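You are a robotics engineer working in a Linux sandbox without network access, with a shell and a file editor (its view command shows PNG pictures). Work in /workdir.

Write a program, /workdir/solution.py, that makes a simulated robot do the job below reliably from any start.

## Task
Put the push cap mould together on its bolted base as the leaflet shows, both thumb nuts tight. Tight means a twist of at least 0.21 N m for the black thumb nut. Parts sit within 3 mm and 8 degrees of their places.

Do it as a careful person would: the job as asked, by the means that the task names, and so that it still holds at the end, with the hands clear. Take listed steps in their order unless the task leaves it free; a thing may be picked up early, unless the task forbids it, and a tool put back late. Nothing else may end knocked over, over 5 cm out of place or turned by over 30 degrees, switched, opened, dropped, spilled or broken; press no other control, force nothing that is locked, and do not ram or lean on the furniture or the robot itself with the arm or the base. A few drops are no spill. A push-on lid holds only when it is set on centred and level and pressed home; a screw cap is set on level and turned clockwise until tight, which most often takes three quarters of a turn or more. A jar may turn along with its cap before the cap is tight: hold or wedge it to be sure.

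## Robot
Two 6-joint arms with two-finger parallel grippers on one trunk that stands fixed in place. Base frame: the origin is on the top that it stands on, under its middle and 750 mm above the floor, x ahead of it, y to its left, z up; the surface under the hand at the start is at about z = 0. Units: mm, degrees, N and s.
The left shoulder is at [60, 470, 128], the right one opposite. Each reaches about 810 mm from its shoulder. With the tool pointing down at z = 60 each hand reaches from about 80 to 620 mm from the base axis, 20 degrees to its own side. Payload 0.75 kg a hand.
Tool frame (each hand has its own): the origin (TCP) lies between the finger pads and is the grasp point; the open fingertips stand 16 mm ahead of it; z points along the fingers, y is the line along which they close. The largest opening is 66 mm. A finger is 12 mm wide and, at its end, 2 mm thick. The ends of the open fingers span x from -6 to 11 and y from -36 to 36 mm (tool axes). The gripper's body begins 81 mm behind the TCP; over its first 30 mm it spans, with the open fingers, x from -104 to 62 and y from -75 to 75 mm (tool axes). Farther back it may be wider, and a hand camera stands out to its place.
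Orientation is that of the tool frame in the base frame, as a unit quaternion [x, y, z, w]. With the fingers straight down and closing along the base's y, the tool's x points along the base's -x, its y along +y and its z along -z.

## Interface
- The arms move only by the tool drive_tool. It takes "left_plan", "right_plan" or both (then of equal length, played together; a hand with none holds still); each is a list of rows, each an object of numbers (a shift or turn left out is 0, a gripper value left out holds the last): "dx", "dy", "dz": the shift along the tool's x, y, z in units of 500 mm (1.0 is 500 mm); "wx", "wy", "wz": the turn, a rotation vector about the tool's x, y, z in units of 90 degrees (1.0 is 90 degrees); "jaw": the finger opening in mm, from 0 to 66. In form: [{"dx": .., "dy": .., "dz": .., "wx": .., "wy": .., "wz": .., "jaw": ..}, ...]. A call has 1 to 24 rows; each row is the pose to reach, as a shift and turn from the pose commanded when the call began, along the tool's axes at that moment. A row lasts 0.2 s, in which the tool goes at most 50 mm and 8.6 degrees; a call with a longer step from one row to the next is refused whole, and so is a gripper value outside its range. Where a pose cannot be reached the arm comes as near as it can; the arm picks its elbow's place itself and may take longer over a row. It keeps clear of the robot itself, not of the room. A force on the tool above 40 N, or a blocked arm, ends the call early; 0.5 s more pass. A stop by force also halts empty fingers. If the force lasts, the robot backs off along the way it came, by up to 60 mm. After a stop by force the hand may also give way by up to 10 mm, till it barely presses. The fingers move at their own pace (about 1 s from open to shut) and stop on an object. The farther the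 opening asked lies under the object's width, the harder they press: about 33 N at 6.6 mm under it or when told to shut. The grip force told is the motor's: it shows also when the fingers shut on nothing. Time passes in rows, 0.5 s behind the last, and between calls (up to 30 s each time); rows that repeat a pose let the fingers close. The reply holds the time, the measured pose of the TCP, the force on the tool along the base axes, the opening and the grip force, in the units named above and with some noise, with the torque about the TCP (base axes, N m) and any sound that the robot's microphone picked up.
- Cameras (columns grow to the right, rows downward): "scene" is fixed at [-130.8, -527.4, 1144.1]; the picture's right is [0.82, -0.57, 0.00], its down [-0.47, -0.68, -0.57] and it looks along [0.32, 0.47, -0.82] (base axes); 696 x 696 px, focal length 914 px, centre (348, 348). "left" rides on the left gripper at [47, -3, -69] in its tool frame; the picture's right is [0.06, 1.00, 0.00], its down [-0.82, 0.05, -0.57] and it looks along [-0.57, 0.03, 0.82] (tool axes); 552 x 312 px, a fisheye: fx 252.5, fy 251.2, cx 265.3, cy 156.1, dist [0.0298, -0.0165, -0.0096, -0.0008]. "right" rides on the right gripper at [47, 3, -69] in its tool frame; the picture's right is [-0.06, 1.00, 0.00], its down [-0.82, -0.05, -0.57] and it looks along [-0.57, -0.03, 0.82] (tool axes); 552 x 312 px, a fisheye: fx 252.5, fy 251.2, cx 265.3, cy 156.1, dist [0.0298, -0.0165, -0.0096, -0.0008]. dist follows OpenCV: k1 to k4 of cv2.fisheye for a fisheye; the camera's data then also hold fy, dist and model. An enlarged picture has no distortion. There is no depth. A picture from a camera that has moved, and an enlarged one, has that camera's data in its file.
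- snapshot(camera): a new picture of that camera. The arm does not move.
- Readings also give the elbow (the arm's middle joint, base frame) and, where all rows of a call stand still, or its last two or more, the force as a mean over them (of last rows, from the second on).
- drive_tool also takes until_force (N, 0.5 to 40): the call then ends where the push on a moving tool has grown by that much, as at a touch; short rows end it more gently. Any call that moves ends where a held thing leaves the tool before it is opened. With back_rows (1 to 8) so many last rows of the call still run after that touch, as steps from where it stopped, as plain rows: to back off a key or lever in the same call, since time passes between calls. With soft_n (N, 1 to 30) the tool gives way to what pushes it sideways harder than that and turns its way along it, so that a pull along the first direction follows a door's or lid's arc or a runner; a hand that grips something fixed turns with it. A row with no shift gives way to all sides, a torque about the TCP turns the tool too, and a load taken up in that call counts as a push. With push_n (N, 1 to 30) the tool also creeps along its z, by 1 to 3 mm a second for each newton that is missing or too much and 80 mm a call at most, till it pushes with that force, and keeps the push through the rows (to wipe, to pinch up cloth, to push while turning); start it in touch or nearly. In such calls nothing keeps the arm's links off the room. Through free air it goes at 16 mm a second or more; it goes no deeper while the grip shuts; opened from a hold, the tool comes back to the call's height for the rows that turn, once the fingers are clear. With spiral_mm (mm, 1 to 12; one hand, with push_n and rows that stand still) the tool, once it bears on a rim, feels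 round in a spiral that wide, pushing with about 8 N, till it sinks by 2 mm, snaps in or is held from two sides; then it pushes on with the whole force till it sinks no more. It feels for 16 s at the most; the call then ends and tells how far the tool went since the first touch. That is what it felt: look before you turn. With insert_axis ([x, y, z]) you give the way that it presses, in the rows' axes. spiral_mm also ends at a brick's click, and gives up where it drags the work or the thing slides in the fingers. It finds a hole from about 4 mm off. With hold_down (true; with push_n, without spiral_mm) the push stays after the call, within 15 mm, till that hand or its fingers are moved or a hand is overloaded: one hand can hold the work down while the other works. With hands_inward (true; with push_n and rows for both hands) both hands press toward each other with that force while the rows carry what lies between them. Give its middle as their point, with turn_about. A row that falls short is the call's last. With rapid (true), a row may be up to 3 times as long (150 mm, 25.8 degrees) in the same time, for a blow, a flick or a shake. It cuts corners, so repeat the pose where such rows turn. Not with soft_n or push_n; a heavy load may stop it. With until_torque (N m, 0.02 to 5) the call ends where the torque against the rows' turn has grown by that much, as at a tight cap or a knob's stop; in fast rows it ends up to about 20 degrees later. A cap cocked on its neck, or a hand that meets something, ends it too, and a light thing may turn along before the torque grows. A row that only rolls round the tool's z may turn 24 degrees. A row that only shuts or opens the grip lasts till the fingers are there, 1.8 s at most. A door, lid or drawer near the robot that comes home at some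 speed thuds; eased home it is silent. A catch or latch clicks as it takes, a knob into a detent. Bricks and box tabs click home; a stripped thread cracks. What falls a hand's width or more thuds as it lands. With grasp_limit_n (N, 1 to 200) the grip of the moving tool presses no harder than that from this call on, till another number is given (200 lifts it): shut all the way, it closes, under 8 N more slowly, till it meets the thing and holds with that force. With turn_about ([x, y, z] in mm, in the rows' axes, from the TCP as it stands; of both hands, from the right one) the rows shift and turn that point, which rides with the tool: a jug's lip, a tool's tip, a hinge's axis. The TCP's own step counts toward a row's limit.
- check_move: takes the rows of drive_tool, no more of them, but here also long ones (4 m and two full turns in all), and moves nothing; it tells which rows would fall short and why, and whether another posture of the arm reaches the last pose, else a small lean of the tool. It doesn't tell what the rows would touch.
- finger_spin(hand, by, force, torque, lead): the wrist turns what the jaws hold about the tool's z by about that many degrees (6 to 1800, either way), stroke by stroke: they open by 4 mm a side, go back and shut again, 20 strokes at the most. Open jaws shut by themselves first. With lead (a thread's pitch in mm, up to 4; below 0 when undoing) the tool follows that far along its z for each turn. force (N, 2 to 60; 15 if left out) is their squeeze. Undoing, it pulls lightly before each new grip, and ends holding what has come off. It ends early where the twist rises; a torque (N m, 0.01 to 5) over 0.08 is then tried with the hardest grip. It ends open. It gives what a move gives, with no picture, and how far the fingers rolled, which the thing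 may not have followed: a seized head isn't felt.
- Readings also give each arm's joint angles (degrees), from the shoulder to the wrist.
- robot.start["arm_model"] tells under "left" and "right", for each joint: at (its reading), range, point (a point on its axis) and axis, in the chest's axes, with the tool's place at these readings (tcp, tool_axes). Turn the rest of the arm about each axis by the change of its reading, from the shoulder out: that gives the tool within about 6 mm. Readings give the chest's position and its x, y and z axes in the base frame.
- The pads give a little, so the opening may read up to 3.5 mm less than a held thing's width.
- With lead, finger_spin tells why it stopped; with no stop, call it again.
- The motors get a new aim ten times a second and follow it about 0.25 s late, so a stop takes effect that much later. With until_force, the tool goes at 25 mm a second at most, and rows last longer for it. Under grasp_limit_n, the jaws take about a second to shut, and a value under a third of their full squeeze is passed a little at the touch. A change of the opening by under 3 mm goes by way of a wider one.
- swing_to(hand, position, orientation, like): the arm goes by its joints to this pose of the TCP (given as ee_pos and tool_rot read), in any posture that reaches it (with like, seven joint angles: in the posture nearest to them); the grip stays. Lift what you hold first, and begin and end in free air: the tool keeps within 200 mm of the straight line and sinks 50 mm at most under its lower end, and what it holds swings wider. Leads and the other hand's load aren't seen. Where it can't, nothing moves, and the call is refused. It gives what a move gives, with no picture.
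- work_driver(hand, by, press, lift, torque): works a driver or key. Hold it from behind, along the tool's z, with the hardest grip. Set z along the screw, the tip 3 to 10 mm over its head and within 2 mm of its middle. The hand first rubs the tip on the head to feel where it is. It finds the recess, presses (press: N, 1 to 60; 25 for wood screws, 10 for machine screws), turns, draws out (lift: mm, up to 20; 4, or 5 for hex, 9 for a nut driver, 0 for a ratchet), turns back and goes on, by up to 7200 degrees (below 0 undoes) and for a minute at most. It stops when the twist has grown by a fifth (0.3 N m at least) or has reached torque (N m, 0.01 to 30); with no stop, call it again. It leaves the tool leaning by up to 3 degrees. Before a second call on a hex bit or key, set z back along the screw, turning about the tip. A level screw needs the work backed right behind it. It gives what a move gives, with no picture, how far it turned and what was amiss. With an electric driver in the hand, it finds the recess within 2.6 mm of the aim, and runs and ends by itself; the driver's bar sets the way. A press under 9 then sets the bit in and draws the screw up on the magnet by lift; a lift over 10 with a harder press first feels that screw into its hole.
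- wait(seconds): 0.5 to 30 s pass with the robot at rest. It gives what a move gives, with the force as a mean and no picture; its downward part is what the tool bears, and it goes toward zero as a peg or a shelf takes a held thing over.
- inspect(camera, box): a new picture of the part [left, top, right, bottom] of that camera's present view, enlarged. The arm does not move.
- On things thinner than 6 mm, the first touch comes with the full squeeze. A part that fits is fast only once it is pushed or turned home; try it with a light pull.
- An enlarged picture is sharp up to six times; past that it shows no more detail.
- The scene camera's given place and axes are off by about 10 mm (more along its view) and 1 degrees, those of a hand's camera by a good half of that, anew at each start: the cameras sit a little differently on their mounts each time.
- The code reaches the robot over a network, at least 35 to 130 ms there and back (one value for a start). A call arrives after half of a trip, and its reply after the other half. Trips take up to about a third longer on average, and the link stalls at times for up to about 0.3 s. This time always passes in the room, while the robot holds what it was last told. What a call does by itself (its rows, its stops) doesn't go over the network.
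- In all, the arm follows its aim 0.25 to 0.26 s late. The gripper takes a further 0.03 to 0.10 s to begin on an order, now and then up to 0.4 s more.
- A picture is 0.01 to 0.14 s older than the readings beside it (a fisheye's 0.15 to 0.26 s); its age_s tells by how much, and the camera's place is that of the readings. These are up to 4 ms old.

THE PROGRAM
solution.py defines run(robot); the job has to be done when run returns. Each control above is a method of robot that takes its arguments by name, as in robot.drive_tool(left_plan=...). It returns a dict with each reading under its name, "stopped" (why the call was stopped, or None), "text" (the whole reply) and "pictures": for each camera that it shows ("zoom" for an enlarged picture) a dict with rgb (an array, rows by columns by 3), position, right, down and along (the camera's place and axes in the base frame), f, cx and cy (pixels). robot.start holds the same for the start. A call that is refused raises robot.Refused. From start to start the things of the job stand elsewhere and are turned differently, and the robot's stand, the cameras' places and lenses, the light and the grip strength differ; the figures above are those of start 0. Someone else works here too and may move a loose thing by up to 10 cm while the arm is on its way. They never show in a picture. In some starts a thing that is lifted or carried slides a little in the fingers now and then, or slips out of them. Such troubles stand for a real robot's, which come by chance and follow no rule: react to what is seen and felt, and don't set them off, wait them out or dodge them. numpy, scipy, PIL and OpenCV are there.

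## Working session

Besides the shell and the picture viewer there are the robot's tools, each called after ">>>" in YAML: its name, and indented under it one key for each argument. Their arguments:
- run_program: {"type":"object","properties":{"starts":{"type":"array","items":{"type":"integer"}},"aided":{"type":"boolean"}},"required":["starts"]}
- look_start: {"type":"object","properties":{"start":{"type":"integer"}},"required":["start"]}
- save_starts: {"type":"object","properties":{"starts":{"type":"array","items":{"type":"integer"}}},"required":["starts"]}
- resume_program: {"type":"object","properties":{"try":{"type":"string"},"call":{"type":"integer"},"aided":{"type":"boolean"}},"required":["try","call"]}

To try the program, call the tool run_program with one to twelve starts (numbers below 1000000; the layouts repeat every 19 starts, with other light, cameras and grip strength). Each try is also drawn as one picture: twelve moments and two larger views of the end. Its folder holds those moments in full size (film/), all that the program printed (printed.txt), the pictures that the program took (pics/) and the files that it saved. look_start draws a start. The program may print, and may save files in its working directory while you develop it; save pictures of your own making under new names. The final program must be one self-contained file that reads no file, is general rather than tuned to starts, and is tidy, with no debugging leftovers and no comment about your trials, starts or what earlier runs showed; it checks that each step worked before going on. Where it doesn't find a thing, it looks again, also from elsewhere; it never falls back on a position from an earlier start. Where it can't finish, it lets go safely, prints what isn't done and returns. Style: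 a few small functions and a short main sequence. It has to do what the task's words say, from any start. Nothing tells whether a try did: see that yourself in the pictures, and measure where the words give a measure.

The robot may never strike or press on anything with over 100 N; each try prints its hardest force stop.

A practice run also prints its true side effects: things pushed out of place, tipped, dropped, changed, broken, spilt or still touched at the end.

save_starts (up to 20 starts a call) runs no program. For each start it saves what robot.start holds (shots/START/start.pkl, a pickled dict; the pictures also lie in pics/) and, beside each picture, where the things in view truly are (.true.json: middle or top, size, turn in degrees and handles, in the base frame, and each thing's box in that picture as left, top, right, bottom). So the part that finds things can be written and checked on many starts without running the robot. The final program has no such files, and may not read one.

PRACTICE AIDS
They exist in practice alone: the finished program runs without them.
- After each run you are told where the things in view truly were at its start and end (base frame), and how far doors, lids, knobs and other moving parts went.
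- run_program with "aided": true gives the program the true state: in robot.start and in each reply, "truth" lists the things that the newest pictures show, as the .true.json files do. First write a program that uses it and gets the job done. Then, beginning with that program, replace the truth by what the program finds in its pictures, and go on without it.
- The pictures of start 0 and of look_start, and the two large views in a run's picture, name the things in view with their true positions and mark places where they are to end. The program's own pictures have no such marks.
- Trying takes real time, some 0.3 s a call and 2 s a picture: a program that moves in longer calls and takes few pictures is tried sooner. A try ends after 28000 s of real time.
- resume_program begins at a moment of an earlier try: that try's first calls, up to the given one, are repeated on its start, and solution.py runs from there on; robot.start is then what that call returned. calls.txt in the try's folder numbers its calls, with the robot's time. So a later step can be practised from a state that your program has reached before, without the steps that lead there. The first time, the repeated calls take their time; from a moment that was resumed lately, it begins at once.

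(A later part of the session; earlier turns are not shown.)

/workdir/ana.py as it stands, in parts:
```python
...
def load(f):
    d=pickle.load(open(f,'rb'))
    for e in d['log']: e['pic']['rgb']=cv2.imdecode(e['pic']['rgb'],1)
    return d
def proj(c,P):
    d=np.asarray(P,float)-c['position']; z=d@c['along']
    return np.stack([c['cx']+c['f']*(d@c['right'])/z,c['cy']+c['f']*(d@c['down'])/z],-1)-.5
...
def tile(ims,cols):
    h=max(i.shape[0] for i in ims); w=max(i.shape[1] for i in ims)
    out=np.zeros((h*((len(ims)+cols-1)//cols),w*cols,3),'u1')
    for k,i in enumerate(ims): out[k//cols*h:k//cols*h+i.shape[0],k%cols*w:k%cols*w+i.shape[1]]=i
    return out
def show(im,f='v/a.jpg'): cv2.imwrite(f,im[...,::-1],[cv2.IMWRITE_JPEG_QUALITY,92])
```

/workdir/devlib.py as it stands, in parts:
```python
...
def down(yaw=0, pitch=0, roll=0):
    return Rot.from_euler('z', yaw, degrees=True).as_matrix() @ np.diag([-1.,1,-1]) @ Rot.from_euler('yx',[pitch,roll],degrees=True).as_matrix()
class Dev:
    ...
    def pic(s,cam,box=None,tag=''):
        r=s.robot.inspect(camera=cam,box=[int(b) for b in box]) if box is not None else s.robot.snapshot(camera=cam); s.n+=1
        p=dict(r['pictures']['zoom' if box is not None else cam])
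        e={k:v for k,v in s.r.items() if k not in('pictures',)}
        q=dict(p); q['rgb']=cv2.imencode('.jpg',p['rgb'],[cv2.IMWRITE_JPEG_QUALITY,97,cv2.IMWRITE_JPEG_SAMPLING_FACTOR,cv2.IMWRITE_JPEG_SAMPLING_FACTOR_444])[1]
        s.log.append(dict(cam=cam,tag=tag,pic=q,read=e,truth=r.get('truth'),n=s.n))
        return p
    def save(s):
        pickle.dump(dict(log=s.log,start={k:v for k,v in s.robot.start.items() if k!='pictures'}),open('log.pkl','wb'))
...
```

```bash
cd /workdir && cat > vis0.py <<'EOF'
import numpy as np, cv2
from scipy.spatial.transform import Rotation as Rot
def pose(at=(0,0,0), turn=(0,0,0)):
    T=np.eye(4); T[:3,:3]=Rot.from_rotvec(turn,degrees=True).as_matrix(); T[:3,3]=at; return T
def frame(at,axes):
    T=np.eye(4); T[:3,:3]=Rot.from_matrix(axes).as_matrix(); T[:3,3]=at; return T
inv=np.linalg.inv
def apply(T,P): return np.asarray(P,float)@T[:3,:3].T+T[:3,3]
def turn_of(T): return Rot.from_matrix(T[:3,:3]).as_rotvec(degrees=True)
def nudged(T,x):
    o=pose(turn=x[3:])@T; o[:3,3]=T[:3,3]+x[:3]; return o
def gap(A,B): return np.r_[A[:3,3]-B[:3,3],turn_of(A@inv(B))]
class Shape:
    def __init__(s,box=None,rods=(),holes=()):
        s.box,s.rods,s.holes=box,rods,holes
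    def outline(s,eye,step):
        P,D=[],[]
        def line(a,b):
            a,b=np.array(a,float),np.array(b,float); n=max(1,int(np.linalg.norm(b-a)/step))
            P.append(a+np.outer((np.arange(n)+.5)/n,b-a)); D.append(np.tile((b-a)/np.linalg.norm(b-a),(n,1)))
        def ring(x,y,r,z):
            a=np.linspace(0,2*np.pi,max(10,int(6.3*r/step)),endpoint=False); c,n=np.cos(a),np.sin(a)
            P.append(np.c_[x+r*c,y+r*n,z+0*a]); D.append(np.c_[-n,c,0*a])
        if s.box:
            a,b,h=s.box; C=[(a,b),(-a,b),(-a,-b),(a,-b)]
            for p,q in zip(C,C[1:]+C):
                line((*p,h),(*q,h)); line((*p,0),(*q,0)); line((*p,0),(*p,h))
        for x,y,r,z0,z1 in s.rods:
            ring(x,y,r,z1); ring(x,y,r,z0)
            d=np.hypot(eye[0]-x,eye[1]-y)
            if d>r and z1-z0>5:
                for a in np.arctan2(eye[1]-y,eye[0]-x)+np.arccos(r/d)*np.array([1,-1]):
                    p=x+r*np.cos(a),y+r*np.sin(a); line((*p,z0),(*p,z1))
        for h in s.holes: ring(*h)
        return np.vstack(P),np.vstack(D)
    def hides(s,P,eye,grow=-.2):
        d=eye-P+1e-9; out=np.zeros(len(P),bool)
        def slab(k,lo,hi):
            a,b=(lo-grow-P[:,k])/d[:,k],(hi+grow-P[:,k])/d[:,k]; return np.minimum(a,b),np.maximum(a,b)
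        def meet(*sp): return np.maximum(np.max([a for a,_ in sp],0),0)<np.minimum(np.min([b for _,b in sp],0),1)
        if s.box:
            a,b,h=s.box; out|=meet(slab(0,-a,a),slab(1,-b,b),slab(2,0,h))
        dd=(d[:,:2]**2).sum(1)
        for x,y,r,z0,z1 in s.rods:
            o=P[:,:2]-(x,y); m=-(o*d[:,:2]).sum(1)/dd; w=np.sqrt(np.maximum(m*m-((o*o).sum(1)-(r+grow)**2)/dd,0))
            out|=meet(slab(2,z0,z1),(m-w,m+w))
        return out
class View:
    def __init__(s,pic,T=None):
        s.T=frame(pic['position'],np.c_[pic['right'],pic['down'],pic['along']]) if T is None else T
        s.f=pic['f']; s.c=np.array([pic['cx'],pic['cy']])-.5; s.rgb=pic['rgb']
        s.im=np.log(cv2.GaussianBlur(s.rgb.astype('f4'),(0,0),.7)+25)
        s.free=np.ones(s.rgb.shape[:2],'f4')
    def project(s,P):
        q=(P-s.T[:3,3])@s.T[:3,:3]; return s.c+s.f*q[...,:2]/np.maximum(q[...,2:],1)
    def at(s,im,uv):
        flat=uv.reshape(-1,2).astype('f4'); n=len(flat); pad=np.zeros((-n%1000,2),'f4')
        o=cv2.remap(im,np.vstack([flat,pad]).reshape(-1,1000,2),None,cv2.INTER_LINEAR)
        return o.reshape(-1,*im.shape[2:])[:n].reshape(uv.shape[:-1]+im.shape[2:])
    def edges(s,shape,T,others=(),px=4):
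        eye=apply(inv(T),s.T[:3,3]); P,D=shape.outline(eye,px*np.linalg.norm(eye)/s.f)
        ok=~shape.hides(P,eye); P,D=apply(T,P),D@T[:3,:3].T
        for o,To in others: ok&=~o.hides(apply(inv(To),P),apply(inv(To),s.T[:3,3]),1)
        uv=s.project(P); ok&=s.at(s.free,uv)>.99
        t=s.project(P+.01*D)-uv; n=np.c_[t[:,1],-t[:,0]]/np.linalg.norm(t,axis=1)[:,None]
        return P[ok],uv[ok],n[ok]
    def slide(s,shape,T,reach,others=(),yaws=(0,)):
        b=cv2.GaussianBlur(s.im,(0,0),1.5); gx,gy=(cv2.Sobel(b,-1,*k,ksize=1)/2 for k in((1,0),(0,1)))
        best=(-1,T)
        g=np.arange(-reach,reach+1,3.); S=np.stack(np.meshgrid(g,g),-1).reshape(-1,1,2)
        for y in yaws:
            Ty=nudged(T,np.r_[0,0,0,0,0,y]); P,uv,n=s.edges(shape,Ty,others,8)
            a,c=s.at(gx,uv+S),s.at(gy,uv+S)
            al=((a*n[:,:1]+c*n[:,1:])**2).sum(-1); tot=(a*a+c*c).sum(-1)
            sc=((2*al-tot)/(tot+.03**2)).mean(1); k=sc.argmax()
            if sc[k]>best[0]:
                u=uv.mean(0); r=[s.T[:3,:3]@np.r_[(v-s.c)/s.f,1] for v in(u,u+S[k,0])]
                R=pose(turn=Rot.align_vectors(r[1],r[0])[0].as_rotvec(degrees=True))
                best=sc[k],pose(s.T[:3,3])@R@pose(-s.T[:3,3])@Ty
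        return best[1]
    def fit(s,shape,T,spread,others=(),reach=(12,6,3)):
        T0=T; W=np.diag(1/np.square(spread))
        for w in reach:
            P,uv,n=s.edges(shape,T,others)
            J=np.stack([((s.project(apply(nudged(T,e)@inv(T),P))-uv)*n).sum(1)*100 for e in np.eye(6)/100],1)
            o=np.arange(-w-2,w+3.); pr=s.at(s.im,uv[:,None]+o[:,None]*n[:,None])
            m=np.linalg.norm(pr[:,2:]-pr[:,:-2],axis=2); a,b,c=m[:,:-2],m[:,1:-1],m[:,2:]
            st=((b>a)&(b>=c))*b*b/(b*b+.12**2); o=o[2:-2]+np.clip((c-a)/(4*b-2*a-2*c+1e-6),-.5,.5)
            x=np.zeros(6); x0=gap(T,T0)
            for sg in np.geomspace(w/2,max(.7,w/8),8):
                r=st*np.exp(-.5*((o-(J@x)[:,None])/sg)**2); tot=r.sum(1); wt=tot/(tot+.15); y=(r*o).sum(1)/(tot+1e-9)
                H=J.T@(J*wt[:,None])/(2*sg)**2
                x=np.linalg.solve(H+W,J.T@(wt*y)/(2*sg)**2-W@x0)
            s.last=dict(P=apply(inv(T),P),uv=uv+y[:,None]*n,n=n,w=wt,res=y-J@x)
            T=nudged(T,x)
        return T,np.minimum(tot,1).mean(),H
    def draw(s,k=1):
        im=cv2.resize(s.rgb,None,fx=k,fy=k,interpolation=cv2.INTER_CUBIC); L=s.last
        for u,w in zip(L['uv']-L['res'][:,None]*L['n'],L['w']):
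            cv2.circle(im,tuple(int(v) for v in (u+.5)*k),1,(0,255,255) if w>.5 else (255,0,0),-1)
        return im
def base_shape(B=16,hx=104,hy=41,top=105):
    return Shape((hx,hy,B),[(s*64,0,r,B+a,B+b) for s in(1,-1) for r,a,b in((6,0,84),(3.8,87,top-1))]+[(s*43,0,3,B,B+25) for s in(1,-1)]+[(a*94,b*30,5,B,B+4) for a in(1,-1) for b in(1,-1)])
EOF
cat > t1.py <<'EOF'
from ana import *
from vis0 import *
ims=[]; out={}
for s,h,b in ((7,'left',(305,50,0)),(18,'right',(305,-50,0))):
  d=load(f'data/cal{s}.pkl'); Tb=pose(b,(0,0,90))
  for i,e in enumerate(d['log']):
    if e['tag']=='base' and e['cam']==h:
        v=View(e['pic']); S=base_shape()
        n,lab=cv2.connectedComponents((cv2.blur(v.rgb,(3,3)).max(2)<75).astype('u1')&(cv2.blur(v.rgb[...,1].astype('f4')-v.rgb[...,0],(3,3))<12))
        v.free=1-cv2.dilate(np.isin(lab,[k for k in (lab[420,20],lab[420,530],lab[500,10],lab[500,540]) if k]).astype('f4'),np.ones((13,13)))
        T=v.slide(S,Tb,60,yaws=(-6,-3,0,3,6))
        T,q,H=v.fit(S,T,[10,10,10,3,3,3],reach=(20,12,8,6,3))
        r=e['read']; Tr=frame(r[h+'_ee_pos'],Rot.from_quat(r[h+'_tool_rot']).as_matrix())
        Tt=Tb@inv(T)@Tr; g=gap(Tt,Tr)
        print(s,i,np.array(r[h+'_joint angles']),'%.2f'%q,g,'tool',Tr[:3,:3].T@g[:3],Tr[:3,:3].T@g[3:])
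        ims.append(v.draw())
show(cv2.resize(tile([ims[k] for k in (0,2,4,6,9,10,12,14,15,16,19,21)],4),None,fx=.9,fy=.9,interpolation=cv2.INTER_AREA))
EOF
time python3 t1.py
```

```text
7 18 [ 59.8  32.3   0.   36.1  -0.3 111.7  59.4] 0.79 [ 5.97 -2.01 -7.89 -0.59 -1.67 -2.73] tool [-5.93 -2.02  7.92] [ 0.6  -1.68  2.72]
7 19 [59.2 26.6  0.  61.4  0.  91.7 59.4] 0.77 [ 7.2  -2.22 -7.5  -0.83 -1.88 -3.26] tool [-7.18 -2.22  7.52] [ 0.84 -1.86  3.26]
7 20 [56.5 19.2  0.  78.4  0.1 82.2 56.5] 0.81 [ 7.18 -1.64 -7.43 -0.58 -1.78 -3.56] tool [-7.16 -1.61  7.46] [ 0.59 -1.76  3.56]
7 21 [61.4 36.3  0.  50.7 -0.1 93.1 61.4] 0.76 [ 6.22 -2.36 -6.93 -0.86 -1.72 -3.33] tool [-6.21 -2.37  6.93] [ 0.87 -1.73  3.33]
7 22 [ 60.4  26.1   0.   58.3  -0.3  95.5 105.6] 0.81 [ 3.36  2.42 -7.71 -0.81 -2.22 -3.24] tool [-4.05 -0.66  7.73] [ 2.17 -0.98  3.23]
7 23 [ 59.1  24.7   0.   49.1  -0.1 106.6 149.2] 0.84 [-3.95  5.83 -7.64 -0.49 -2.29 -3.14] tool [-5.78  3.92  7.69] [2.31 0.49 3.13]
7 24 [ 59.   20.8   0.   73.8  -0.1  84.4 149.4] 0.82 [-2.66  3.57 -7.27 -0.75 -2.7  -3.42] tool [-3.68  2.7   7.2 ] [2.65 0.8  3.45]
7 25 [60.1 25.7  0.  59.   0.3 95.3 14.5] 0.80 [ 6.19 -9.56 -7.51 -0.61 -1.71 -3.19] tool [-11.16  -2.24   7.52] [-0.8  -1.62  3.2 ]
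7 26 [ 61.2  39.3   0.   25.3   0.4 116.  -28.8] 0.80 [  0.28 -14.74  -7.88   0.32  -1.39  -2.57] tool [-14.78   0.39   7.79] [-1.4   0.35  2.55]
7 27 [ 61.6  28.7   0.   60.6  -0.3  90.4 -28.9] 0.81 [  0.87 -13.63  -7.75   0.32  -1.6   -3.27] tool [-13.6    0.92   7.8 ] [-1.59  0.32  3.28]
7 28 [  61.    24.8    0.    59.3    0.1   95.1 -118.8] 0.79 [-9.25 -6.91 -8.34  0.37 -2.28 -2.87] tool [-9.32  6.76  8.38] [0.34 2.24 2.9 ]
18 2 [ 59.5  32.8   0.   35.6  -0.3 112.1  59.3] 0.68 [  9.91  -0.33 -10.     0.79   1.59   3.81] tool [-9.89 -0.25 10.02] [-0.8   1.56 -3.82]
18 4 [59.1 27.2  0.  61.2  0.2 92.3 59.1] 0.67 [  9.28  -0.52 -10.38   1.25   1.79   3.51] tool [-9.39 -0.39 10.29] [-1.21  1.76 -3.54]
18 5 [61.3 35.4  0.  52.2  0.  92.2 61.3] 0.70 [10.24 -0.68 -6.99  1.1   1.36  3.5 ] tool [-10.22  -0.71   7.03] [-1.11  1.38 -3.49]
18 6 [56.7 20.   0.  77.9  0.1 82.4 56.5] 0.66 [  9.3    0.37 -10.04   1.26   1.75   3.29] tool [-9.32  0.35 10.02] [-1.26  1.73 -3.3 ]
18 7 [60.2 26.1  0.  58.5  0.2 95.7 14.7] 0.69 [ 5.06  4.93 -9.22  0.62  1.92  3.4 ] tool [-7.1  -0.16  9.2 ] [-1.79  0.91 -3.41]
18 8 [ 61.3  40.    0.   24.    0.2 116.7 -29.1] 0.71 [-1.32  6.74 -8.37  0.2   1.46  3.8 ] tool [-6.82  1.2   8.33] [-1.43 -0.18 -3.81]
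18 10 [ 61.5  29.4   0.   60.8  -0.1  89.7 -28.7] 0.73 [-2.26  6.5  -8.29  0.19  1.49  3.43] tool [-6.49  2.28  8.29] [-1.49 -0.21 -3.42]
18 11 [ 60.2  25.9   0.   58.8   0.1  95.1 105.6] 0.71 [ 7.96 -7.54 -9.51  1.21  1.3   3.62] tool [-10.98   0.4    9.48] [ 0.09  1.78 -3.62]
18 12 [ 59.1  24.8   0.   48.7  -0.2 106.2 149.4] 0.69 [  2.35 -14.7   -8.89   1.36   0.62   3.82] tool [-14.71   2.41   8.86] [ 0.64  1.38 -3.81]
18 13 [ 59.   21.4   0.   73.5  -0.1  85.3 149.1] 0.68 [  2.32 -12.96 -10.05   1.44   1.08   3.07] tool [-12.93   2.36  10.09] [ 1.08  1.44 -3.07]
18 14 [  61.2   25.     0.    60.3    0.2   94.8 -119.3] 0.70 [-9.14 -5.48 -8.66  0.54  1.03  3.5 ] tool [-9.13  5.41  8.71] [ 0.53 -1.02 -3.51]
real	0m6.434s
user	0m6.812s
sys	0m0.428s
```

View /workdir/v/a.jpg

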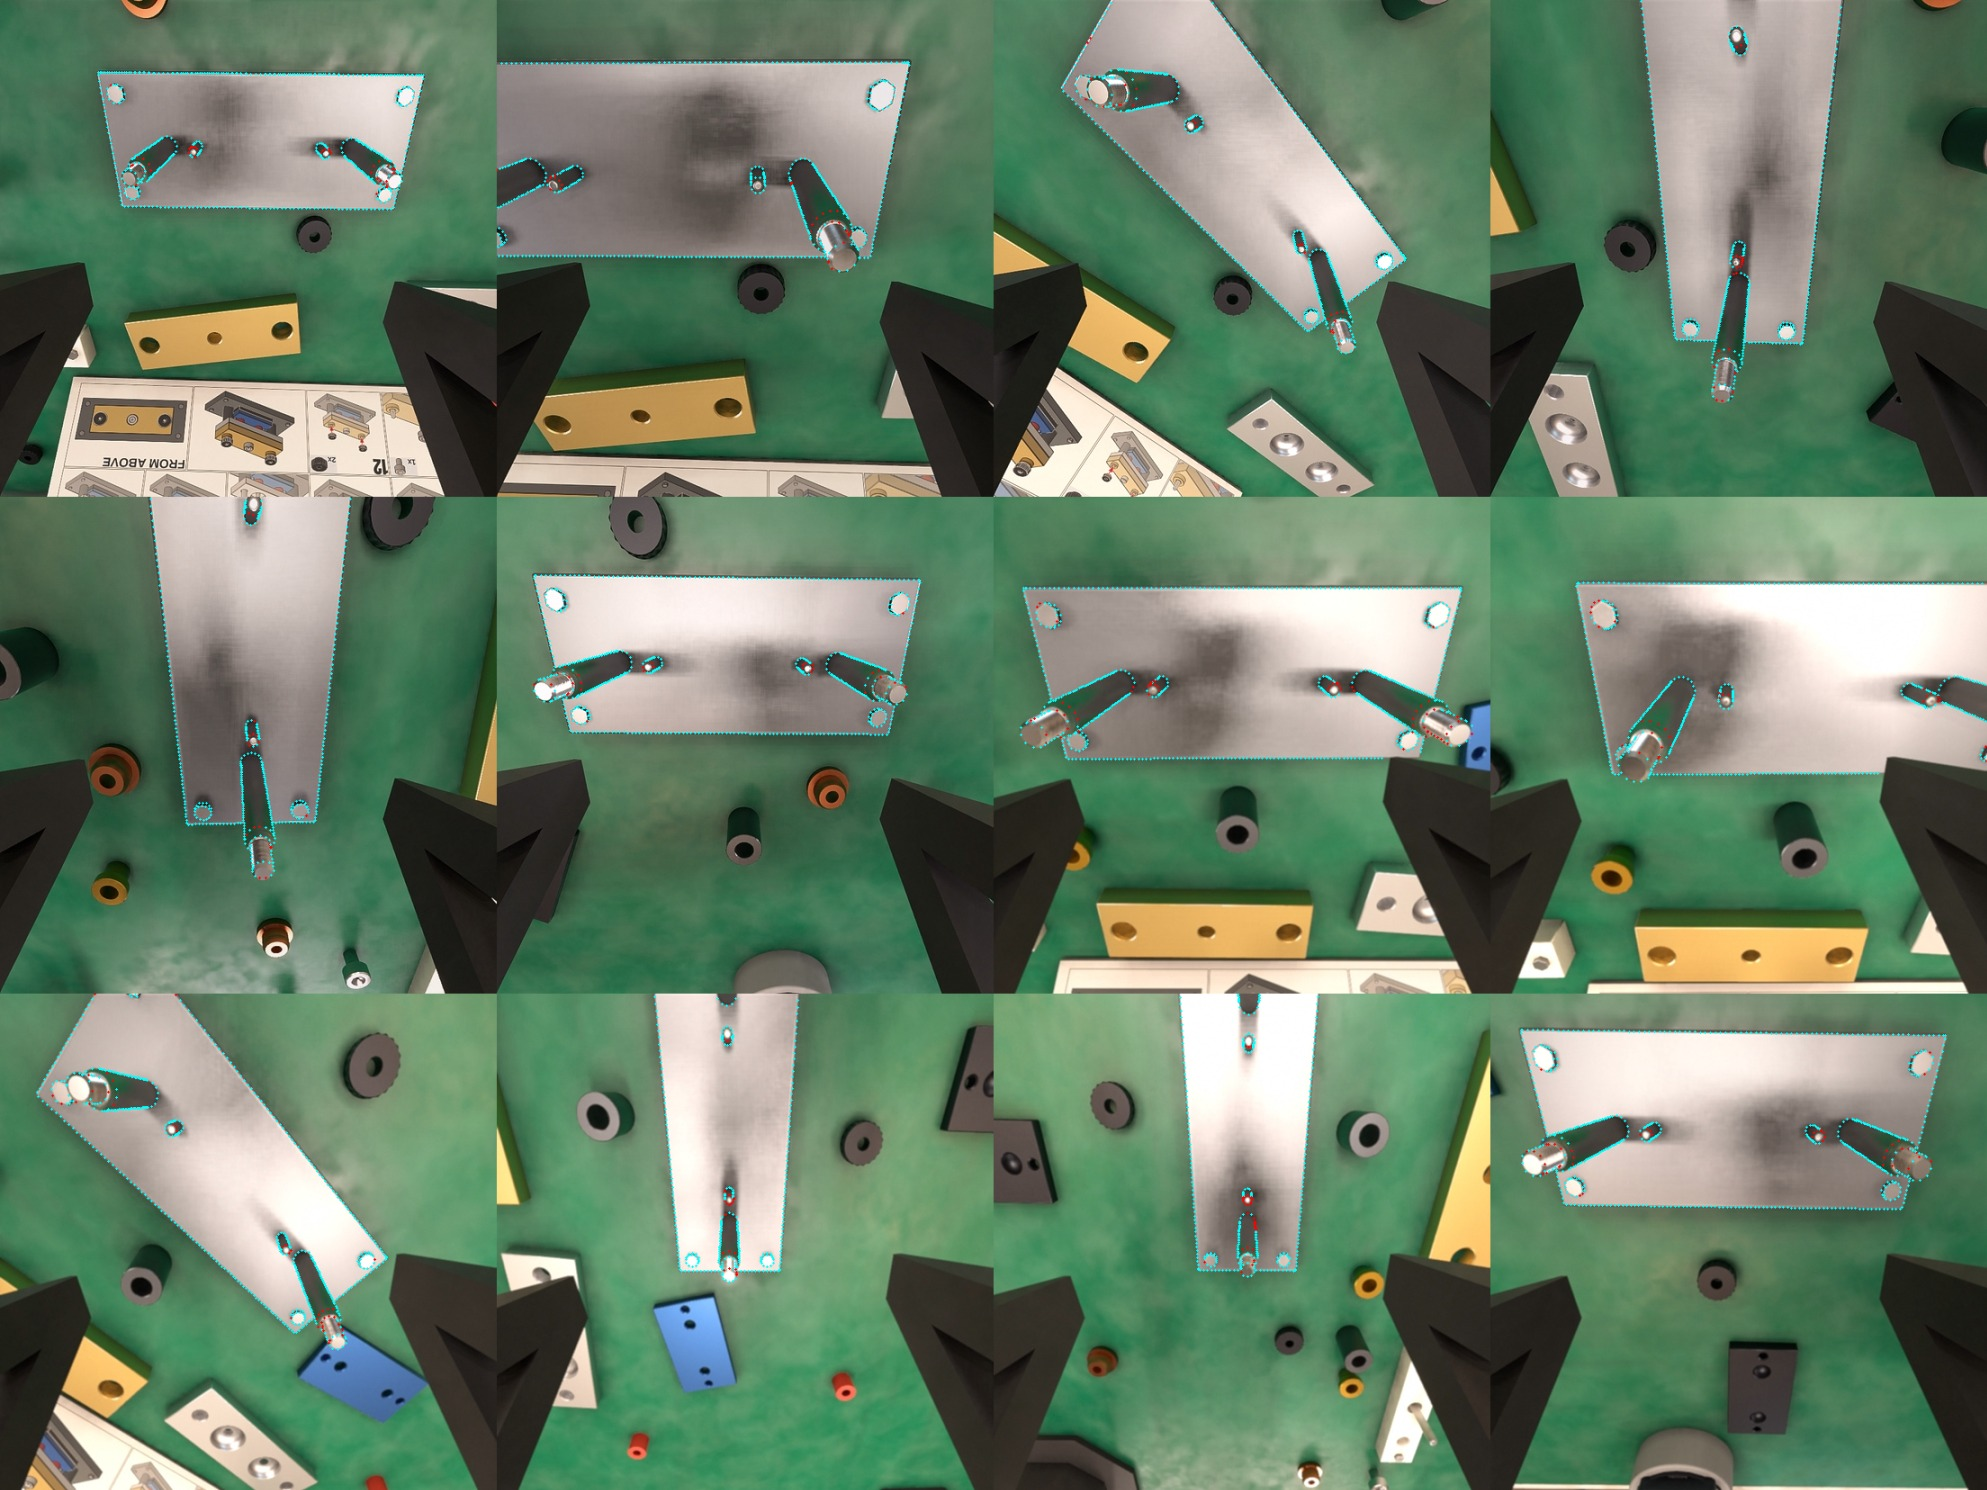

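```bash
cd /workdir && python3 - <<'EOF'
s=open('vis0.py').read()
s=s.replace("s.im=np.log(cv2.GaussianBlur(s.rgb.astype('f4'),(0,0),.7)+25)","s.im=cv2.GaussianBlur(s.rgb.astype('f4'),(0,0),.7)")
s=s.replace("b=cv2.GaussianBlur(s.im,(0,0),1.5)","b=cv2.GaussianBlur(np.log(s.im+25),(0,0),1.5)")
s=s.replace("b*b/(b*b+.12**2)","b*b/(b*b+(.12*(pr[:,2:-2].mean(2)+25))**2)")
s=s.replace("        return P[ok],uv[ok],n[ok]","        s.ok=ok; s.args=eye,px*np.linalg.norm(eye)/s.f\n        return P[ok],uv[ok],n[ok]")
s=s.replace("res=y-J@x)","res=y-J@x,J=J,T=T)")
open('vis0.py','w').write(s)
EOF
cat > dims.py <<'EOF'
from ana import *
from vis0 import *
def tune(make,th,items,its=4,spread=(10,10,10,3,3,3),reach=(5,3),focal=False):
    keys=list(th)
    for it in range(its):
        n=len(keys)+focal
        A=np.eye(n)*1.; b=np.zeros(n); qs=[]
        for k,(v,T) in enumerate(items):
            T,q,H=v.fit(make(**th),T,spread,reach=reach); items[k]=(v,T); L=v.last; qs.append(q)
            u0=v.project(apply(L['T'],make(**th).outline(*v.args)[0][v.ok]))
            G=np.stack([((v.project(apply(L['T'],make(**{**th,a:th[a]+1e-5}).outline(*v.args)[0][v.ok]))-u0)*L['n']).sum(1)*1e5 for a in keys],1)
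            if focal: G=np.c_[G,((u0-v.c)*L['n']).sum(1)/100*(len(v.rgb)==552)]
            w=L['w'][:,None]; J=L['J']; Hj=np.linalg.inv(J.T@(w*J)+np.diag(1/np.square(spread))); C=G.T@(w*J)
            A+=G.T@(w*G)-C@Hj@C.T; b+=G.T@(L['w']*L['res'])-C@Hj@J.T@(L['w']*L['res'])
        x=np.linalg.solve(A,b)
        if focal: print('focal %',x[-1]); x=np.linalg.solve(A[:-1,:-1],b[:-1])
        th={a:th[a]+float(np.clip(dx,-1,1)) for a,dx in zip(keys,x)}
    print('%.3f'%np.mean(qs),{a:round(x,2) for a,x in th.items()})
    return th
def fmask(v):
    n,lab=cv2.connectedComponents((cv2.blur(v.rgb,(3,3)).max(2)<75).astype('u1')&(cv2.blur(v.rgb[...,1].astype('f4')-v.rgb[...,0],(3,3))<12))
    v.free=1-cv2.dilate(np.isin(lab,[k for k in (lab[420,20],lab[420,530],lab[500,10],lab[500,540]) if k]).astype('f4'),np.ones((13,13)))
def base(B,hx,hy,pr,sh,tr,t0,top,dx,dr,dh,bx,by,br,bh):
    return Shape((hx,hy,B),[(s*64,0,r,B+a,B+b) for s in(1,-1) for r,a,b in((pr,0,sh),(tr,t0,top))]+[(s*dx,0,dr,B,B+dh) for s in(1,-1)]+[(a*bx,b*by,br,B,B+bh) for a in(1,-1) for b in(1,-1)])
TH=dict(B=16,hx=104,hy=41,pr=6,sh=84,tr=3.8,t0=87,top=104,dx=43,dr=3,dh=25,bx=94,by=30,br=5,bh=4)
if __name__=='__main__':
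    items=[]
    for s,h,b in ((7,'left',(305,50,0)),(18,'right',(305,-50,0))):
        for e in load(f'data/cal{s}.pkl')['log']:
            if e['tag']=='base' and e['cam']==h:
                v=View(e['pic']); fmask(v); S=base(**TH)
                T=v.slide(S,pose(b,(0,0,90)),60,yaws=(-3,0,3)); items.append((v,v.fit(S,T,[10,10,10,3,3,3],reach=(20,12,8,6,3))[0]))
    tune(base,TH,items[:11],focal=True,its=3); tune(base,TH,items[11:],focal=True,its=3)
    it2=[]
    for s,b in ((7,(305,50,0)),(13,(305,100,0)),(18,(305,-50,0))):
        for e in load(f'data/geo{s}.pkl')['log'][1:5]:
            v=View(e['pic']); S=base(**TH)
            T=v.slide(S,pose(b,(0,0,90)),150); T,q,_=v.fit(S,T,[10,10,10,1,1,1],reach=(20,12,8,6,3)); print('%.2f'%q,end=' ')
            if q>.5: it2.append((v,T))
    tune(base,TH,it2,reach=(8,4)); tune(base,TH,it2+items)
EOF
time python3 dims.py
```

```text
focal % 0.018589386930709297
focal % 0.05988588008276328
focal % 0.025755343452137265
0.824 {'B': 15.99, 'hx': 104.19, 'hy': 40.85, 'pr': 5.98, 'sh': 83.15, 'tr': 3.91, 't0': 86.36, 'top': 103.73, 'dx': 43.03, 'dr': 3.02, 'dh': 23.95, 'bx': 93.93, 'by': 29.91, 'br': 4.82, 'bh': 4.21}
focal % -0.04683096840998311
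focal % -0.01178034823398969
focal % -0.0030620709471887047
0.772 {'B': 15.99, 'hx': 104.4, 'hy': 40.97, 'pr': 5.91, 'sh': 84.19, 'tr': 3.92, 't0': 86.45, 'top': 104.05, 'dx': 43.05, 'dr': 3.0, 'dh': 23.81, 'bx': 93.85, 'by': 29.86, 'br': 4.78, 'bh': 4.54}
0.61 0.70 0.75 0.74 0.74 0.70 0.55 0.75 0.57 0.68 0.56 0.60 0.669 {'B': 15.83, 'hx': 103.83, 'hy': 40.84, 'pr': 5.93, 'sh': 84.11, 'tr': 3.85, 't0': 87.25, 'top': 104.09, 'dx': 43.1, 'dr': 2.92, 'dh': 24.95, 'bx': 93.87, 'by': 29.9, 'br': 4.87, 'bh': 4.07}
0.762 {'B': 15.66, 'hx': 104.14, 'hy': 40.91, 'pr': 5.94, 'sh': 83.93, 'tr': 3.89, 't0': 87.14, 'top': 103.9, 'dx': 43.06, 'dr': 2.95, 'dh': 24.82, 'bx': 93.96, 'by': 29.92, 'br': 4.84, 'bh': 4.13}
real	0m18.117s
user	0m17.559s
sys	0m1.966s
```

```bash
cd /workdir
cat > kin0.py <<'EOF'
UPPER,FORE,HAND=305.9,300.0,199.7
SH={'left':np.array([60,470,128.]),'right':np.array([60,-470,128.])}
def ik(h,T):
    w=T[:3,3]-HAND*T[:3,2]-SH[h]; d=np.linalg.norm(w); a=np.arctan2(np.hypot(*w[:2]),w[2]); az=np.arctan2(w[1],w[0])
    u=a-np.arccos(min(1,(UPPER**2+d*d-FORE**2)/(2*UPPER*d))); f=a+np.arccos(min(1,(FORE**2+d*d-UPPER**2)/(2*FORE*d)))
    return np.degrees(np.r_[az,u,f-u,(Rot.from_euler('ZY',[az,f]).inv()*Rot.from_matrix(T[:3,:3])).as_euler('ZYZ')])
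def links(h,q):
    T=pose(SH[h]); out=[]
    for a,k,l in zip(q,(2,1,1,2,1,2),(0,0,UPPER,FORE,0,HAND)):
        T=T@pose((0,0,l),a*np.eye(3)[k]); out.append(T)
    return out
def stretch(h,T): return np.linalg.norm(T[:3,3]-HAND*T[:3,2]-SH[h])
EOF
cat > e3.py <<'EOF'
def run(robot):
    D=Dev(robot); moves=[]
    T=robot.start['truth']; T=T['things'] if isinstance(T,dict) else T
    aim={}
    def read(h): return frame(*D.pose(h))
    for h in SH:
        p,R=D.pose(h); aim[h]=frame(np.round(p),down())
        D.r=robot.swing_to(hand=h,position=aim[h][:3,3].tolist(),orientation=[0,1,0,0],like=D.r[h+'_joint angles'])
    def go(h,G,tag='',v=45,hold=0):
        d=inv(aim[h])@G; w=turn_of(d); n=int(max(1,np.ceil(np.linalg.norm(d[:3,3])/v),np.ceil(np.linalg.norm(w)/8.4)))
        rows=[dict(zip(('dx','dy','dz','wx','wy','wz'),map(float,np.r_[d[:3,3]/500,w/90]*i/n))) for i in list(range(1,n+1))+[n]*hold]
        D.r=robot.drive_tool(**{h+'_plan':rows}); aim[h]=G
        if D.r['stopped']: print(D.r['stopped'])
        moves.append((h,tag,G,read(h),D.r[h+'_contact_force']))
    for h,sg in (('left',1),('right',-1)): go(h,frame([330,sg*430,280],down()))
    for h,sg in (('left',1),('right',-1)):
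        for x,y,yaw,p in ((300,450,0,0),(470,400,0,-5),(440,170,-20,-10),(300,130,-40,0),(130,160,-70,0)):
            go(h,frame([x,sg*y,270],down(sg*yaw,p)),hold=1); D.pic(h,[100,0,430,160],'survey')
        for x,y,z in ((300,sg*150,200),(330,sg*330,180)):
            go(h,frame([x,y,z+30],down(-sg*60)))
            for k in range(3): go(h,frame([x,y,z+20-10*k],down(-sg*60)),'down',v=5)
            go(h,aim[h],'still',hold=5)
            for k in range(2): go(h,frame([x,y,z+15+15*k],down(-sg*60)),'up',v=5)
        D.pic(h,[135,50,395,310],'open')
        D.r=robot.drive_tool(**{h+'_plan':[{'jaw':30}]*2}); D.pic(h,[155,70,375,290],'mid')
        D.r=robot.drive_tool(**{h+'_plan':[{'jaw':66}]})
        for t in T:
            c=np.array(t['centre']); 
            if (c[1]>0)!=(sg>0): continue
            yaw=np.degrees(np.arctan2(c[1]-sg*470,c[0]-60)); z=t['foot_top_z'][1]+(80 if 'plate' in t['name'] else 55)
            for p in (0,-10,-20,-30):
                G=frame([c[0],c[1],z],down(yaw,p)); U=frame([c[0],c[1],170],down(yaw,p))
                if stretch(h,U)<585: break
            else: continue
            if c[0]>500 or np.hypot(c[0]-60,c[1]-sg*470)<200 or np.hypot(*c[:2])<150: continue
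            go(h,U); go(h,G,hold=1); D.pic(h,[115,0,415,160] if 'plate' in t['name'] else [175,10,355,190],t['name']); go(h,U)
        go(h,frame([330,sg*430,280],down()))
    D.log.append(dict(D.log[0],tag='moves',moves=moves)); D.save()
EOF
(cat devlib.py; sed -n 3,13p vis0.py; cat kin0.py e3.py) > solution.py; python3 -c "import solution"
```

```text
Traceback (most recent call last):
  File "<string>", line 1, in <module>
    import solution
  File "/workdir/solution.py", line 51
    UPPER,FORE,HAND=305.9,300.0,199.7
    ^^^^^
IndentationError: expected an indented block after class definition on line 50
```

>>> run_program:
  starts: [2,9,11,16]
  aided: true

```text
start 2: the program crashed; ended at 0 s after 0 calls; force stops 0; side effects: none; picture: runs/006_start2/film.png
truly, at the start (base frame, mm): black ejector plate middle [183.0, 226.0, 6.0], turned -176.0 degrees; blue retainer plate middle [423.0, 188.0, 5.0], turned 44.0 degrees; silver core plate middle [397.0, 437.0, 8.0], turned -166.0 degrees; gold cavity plate middle [480.0, 5.0, 10.0], turned -86.0 degrees; ejector pin middle [480.0, -150.0, 39.0], turned -90.0 degrees; red buffer middle [391.0, 338.0, 11.0], turned 66.0 degrees; grey spacer middle [112.0, -185.0, 22.0], turned 52.0 degrees; copper core middle [428.0, -234.0, 11.0], turned 88.0 degrees; brass guide bush middle [178.0, -33.0, 13.0], turned -137.0 degrees; ejector pin middle [480.0, -200.0, 39.0], turned -90.0 degrees; red buffer middle [300.0, 358.0, 11.0], turned -62.0 degrees; grey spacer middle [226.0, 35.0, 22.0], turned 131.0 degrees; copper core middle [279.0, -132.0, 11.0], turned -136.0 degrees; brass guide bush middle [510.0, -117.0, 13.0], turned 77.0 degrees; steel sprue bush middle [545.0, -252.0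, 16.0], turned -16.0 degrees; black thumb nut middle [414.0, 41.0, 8.0], turned -5.0 degrees
truly, at the end (base frame, mm): black ejector plate middle [183.0, 226.0, 6.0], turned -176.0 degrees; blue retainer plate middle [423.0, 188.0, 5.0], turned 44.0 degrees; silver core plate middle [397.0, 437.0, 8.0], turned -166.0 degrees; gold cavity plate middle [480.0, 5.0, 10.0], turned -86.0 degrees; ejector pin middle [480.0, -150.0, 39.0], turned -90.0 degrees; red buffer middle [391.0, 338.0, 11.0], turned 66.0 degrees; grey spacer middle [112.0, -185.0, 22.0], turned 52.0 degrees; copper core middle [428.0, -234.0, 11.0], turned 88.0 degrees; brass guide bush middle [178.0, -33.0, 13.0], turned -137.0 degrees; ejector pin middle [480.0, -200.0, 39.0], turned -90.0 degrees; red buffer middle [300.0, 358.0, 11.0], turned -62.0 degrees; grey spacer middle [226.0, 35.0, 22.0], turned 131.0 degrees; copper core middle [279.0, -132.0, 11.0], turned -136.0 degrees; brass guide bush middle [510.0, -117.0, 13.0], turned 77.0 degrees; steel sprue bush middle [545.0, -252.0, 16.0], turned -16.0 degrees; black thumb nut middle [414.0, 41.0, 8.0], turned -5.0 degrees
Traceback (most recent call last):
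  File "solution.py", line 51
    UPPER,FORE,HAND=305.9,300.0,199.7
    ^^^^^
IndentationError: expected an indented block after class definition on line 50

start 9: the program crashed; ended at 0 s after 0 calls; force stops 0; side effects: none; picture: runs/006_start9/film.png
truly, at the start (base frame, mm): black ejector plate middle [208.0, 360.0, 6.0], turned 92.0 degrees; blue retainer plate middle [-56.0, 242.0, 5.0], turned 18.0 degrees; silver core plate middle [311.0, 283.0, 8.0], turned -111.0 degrees; gold cavity plate middle [324.0, 11.0, 10.0], turned 101.0 degrees; ejector pin middle [330.0, -200.0, 39.0], turned -90.0 degrees; red buffer middle [73.0, 27.0, 11.0], turned -96.0 degrees; grey spacer middle [13.0, -200.0, 22.0], turned -10.0 degrees; copper core middle [104.0, -334.0, 11.0], turned 58.0 degrees; brass guide bush middle [227.0, -381.0, 13.0], turned 47.0 degrees; ejector pin middle [330.0, -250.0, 39.0], turned -90.0 degrees; red buffer middle [191.0, 147.0, 11.0], turned 132.0 degrees; grey spacer middle [221.0, -141.0, 22.0], turned -164.0 degrees; copper core middle [63.0, -272.0, 11.0], turned 83.0 degrees; brass guide bush middle [164.0, -189.0, 13.0], turned -176.0 degrees; steel sprue bush middle [231.0, -264.0, 16.0], turned -58.0 degrees; black thumb nut middle [170.0, -347.0, 8.0], turned -12.0 degrees
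truly, at the end (base frame, mm): black ejector plate middle [208.0, 360.0, 6.0], turned 92.0 degrees; blue retainer plate middle [-56.0, 242.0, 5.0], turned 18.0 degrees; silver core plate middle [311.0, 283.0, 8.0], turned -111.0 degrees; gold cavity plate middle [324.0, 11.0, 10.0], turned 101.0 degrees; ejector pin middle [330.0, -200.0, 39.0], turned -90.0 degrees; red buffer middle [73.0, 27.0, 11.0], turned -96.0 degrees; grey spacer middle [13.0, -200.0, 22.0], turned -10.0 degrees; copper core middle [104.0, -334.0, 11.0], turned 58.0 degrees; brass guide bush middle [227.0, -381.0, 13.0], turned 47.0 degrees; ejector pin middle [330.0, -250.0, 39.0], turned -90.0 degrees; red buffer middle [191.0, 147.0, 11.0], turned 132.0 degrees; grey spacer middle [221.0, -141.0, 22.0], turned -164.0 degrees; copper core middle [63.0, -272.0, 11.0], turned 83.0 degrees; brass guide bush middle [164.0, -189.0, 13.0], turned -176.0 degrees; steel sprue bush middle [231.0, -264.0, 16.0], turned -58.0 degrees; black thumb nut middle [170.0, -347.0, 8.0], turned -12.0 degrees
Traceback (most recent call last):
  File "solution.py", line 51
    UPPER,FORE,HAND=305.9,300.0,199.7
    ^^^^^
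IndentationError: expected an indented block after class definition on line 50

start 11: the program crashed; ended at 0 s after 0 calls; force stops 0; side effects: none; picture: runs/006_start11/film.png
truly, at the start (base frame, mm): black ejector plate middle [205.0, 507.0, 6.0], turned 159.0 degrees; blue retainer plate middle [341.0, 312.0, 5.0], turned 91.0 degrees; silver core plate middle [399.0, 478.0, 8.0], turned -90.0 degrees; gold cavity plate middle [465.0, 116.0, 10.0], turned -82.0 degrees; ejector pin middle [480.0, -100.0, 39.0], turned -90.0 degrees; red buffer middle [99.0, 301.0, 11.0], turned -174.0 degrees; grey spacer middle [348.0, -45.0, 22.0], turned 122.0 degrees; copper core middle [292.0, -269.0, 11.0], turned -95.0 degrees; brass guide bush middle [395.0, 46.0, 13.0], turned -66.0 degrees; ejector pin middle [480.0, -150.0, 39.0], turned -90.0 degrees; red buffer middle [233.0, 349.0, 11.0], turned -157.0 degrees; grey spacer middle [630.0, -185.0, 22.0], turned -125.0 degrees; copper core middle [210.0, -73.0, 11.0], turned 148.0 degrees; brass guide bush middle [190.0, 70.0, 13.0], turned 35.0 degrees; steel sprue bush middle [154.0, -178.0, 16.0], turned -23.0 degrees; black thumb nut middle [358.0, -185.0, 8.0], turned -178.0 degrees
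truly, at the end (base frame, mm): black ejector plate middle [205.0, 507.0, 6.0], turned 159.0 degrees; blue retainer plate middle [341.0, 312.0, 5.0], turned 91.0 degrees; silver core plate middle [399.0, 478.0, 8.0], turned -90.0 degrees; gold cavity plate middle [465.0, 116.0, 10.0], turned -82.0 degrees; ejector pin middle [480.0, -100.0, 39.0], turned -90.0 degrees; red buffer middle [99.0, 301.0, 11.0], turned -174.0 degrees; grey spacer middle [348.0, -45.0, 22.0], turned 122.0 degrees; copper core middle [292.0, -269.0, 11.0], turned -95.0 degrees; brass guide bush middle [395.0, 46.0, 13.0], turned -66.0 degrees; ejector pin middle [480.0, -150.0, 39.0], turned -90.0 degrees; red buffer middle [233.0, 349.0, 11.0], turned -157.0 degrees; grey spacer middle [630.0, -185.0, 22.0], turned -125.0 degrees; copper core middle [210.0, -73.0, 11.0], turned 148.0 degrees; brass guide bush middle [190.0, 70.0, 13.0], turned 35.0 degrees; steel sprue bush middle [154.0, -178.0, 16.0], turned -23.0 degrees; black thumb nut middle [358.0, -185.0, 8.0], turned -178.0 degrees
Traceback (most recent call last):
  File "solution.py", line 51
    UPPER,FORE,HAND=305.9,300.0,199.7
    ^^^^^
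IndentationError: expected an indented block after class definition on line 50

start 16: the program crashed; ended at 0 s after 0 calls; force stops 0; side effects: none; picture: runs/006_start16/film.png
truly, at the start (base frame, mm): black ejector plate middle [154.0, 247.0, 6.0], turned -104.0 degrees; blue retainer plate middle [325.0, 161.0, 5.0], turned -123.0 degrees; silver core plate middle [403.0, 318.0, 8.0], turned -66.0 degrees; gold cavity plate middle [400.0, -67.0, 10.0], turned -135.0 degrees; ejector pin middle [430.0, -200.0, 39.0], turned -90.0 degrees; red buffer middle [262.0, 379.0, 11.0], turned -60.0 degrees; grey spacer middle [385.0, 51.0, 22.0], turned -64.0 degrees; copper core middle [145.0, -224.0, 11.0], turned 38.0 degrees; brass guide bush middle [351.0, -173.0, 13.0], turned 100.0 degrees; ejector pin middle [430.0, -250.0, 39.0], turned -90.0 degrees; red buffer middle [227.0, 301.0, 11.0], turned 75.0 degrees; grey spacer middle [311.0, -279.0, 22.0], turned 53.0 degrees; copper core middle [24.0, -182.0, 11.0], turned -43.0 degrees; brass guide bush middle [504.0, -280.0, 13.0], turned -167.0 degrees; steel sprue bush middle [211.0, -383.0, 16.0], turned -147.0 degrees; black thumb nut middle [150.0, -95.0, 8.0], turned 130.0 degrees
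truly, at the end (base frame, mm): black ejector plate middle [154.0, 247.0, 6.0], turned -104.0 degrees; blue retainer plate middle [325.0, 161.0, 5.0], turned -123.0 degrees; silver core plate middle [403.0, 318.0, 8.0], turned -66.0 degrees; gold cavity plate middle [400.0, -67.0, 10.0], turned -135.0 degrees; ejector pin middle [430.0, -200.0, 39.0], turned -90.0 degrees; red buffer middle [262.0, 379.0, 11.0], turned -60.0 degrees; grey spacer middle [385.0, 51.0, 22.0], turned -64.0 degrees; copper core middle [145.0, -224.0, 11.0], turned 38.0 degrees; brass guide bush middle [351.0, -173.0, 13.0], turned 100.0 degrees; ejector pin middle [430.0, -250.0, 39.0], turned -90.0 degrees; red buffer middle [227.0, 301.0, 11.0], turned 75.0 degrees; grey spacer middle [311.0, -279.0, 22.0], turned 53.0 degrees; copper core middle [24.0, -182.0, 11.0], turned -43.0 degrees; brass guide bush middle [504.0, -280.0, 13.0], turned -167.0 degrees; steel sprue bush middle [211.0, -383.0, 16.0], turned -147.0 degrees; black thumb nut middle [150.0, -95.0, 8.0], turned 130.0 degrees
Traceback (most recent call last):
  File "solution.py", line 51
    UPPER,FORE,HAND=305.9,300.0,199.7
    ^^^^^
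IndentationError: expected an indented block after class definition on line 50
```

```bash
cd /workdir && (cat devlib.py; sed -n 3,12p vis0.py; cat kin0.py e3.py) > solution.py; python3 -c "
from solution import *
T=frame([334.2,-111.9,262.2],Rot.from_quat([-0.004,1.0,-0.009,-0.007]).as_matrix()); q=ik('right',T); print(q, gap(links('right',q)[-1],T))"
```

```text
[ 52.56  32.76  42.45   0.   106.1   52.1 ] [ 0.  0. -0. -0.  0.  0.]
```

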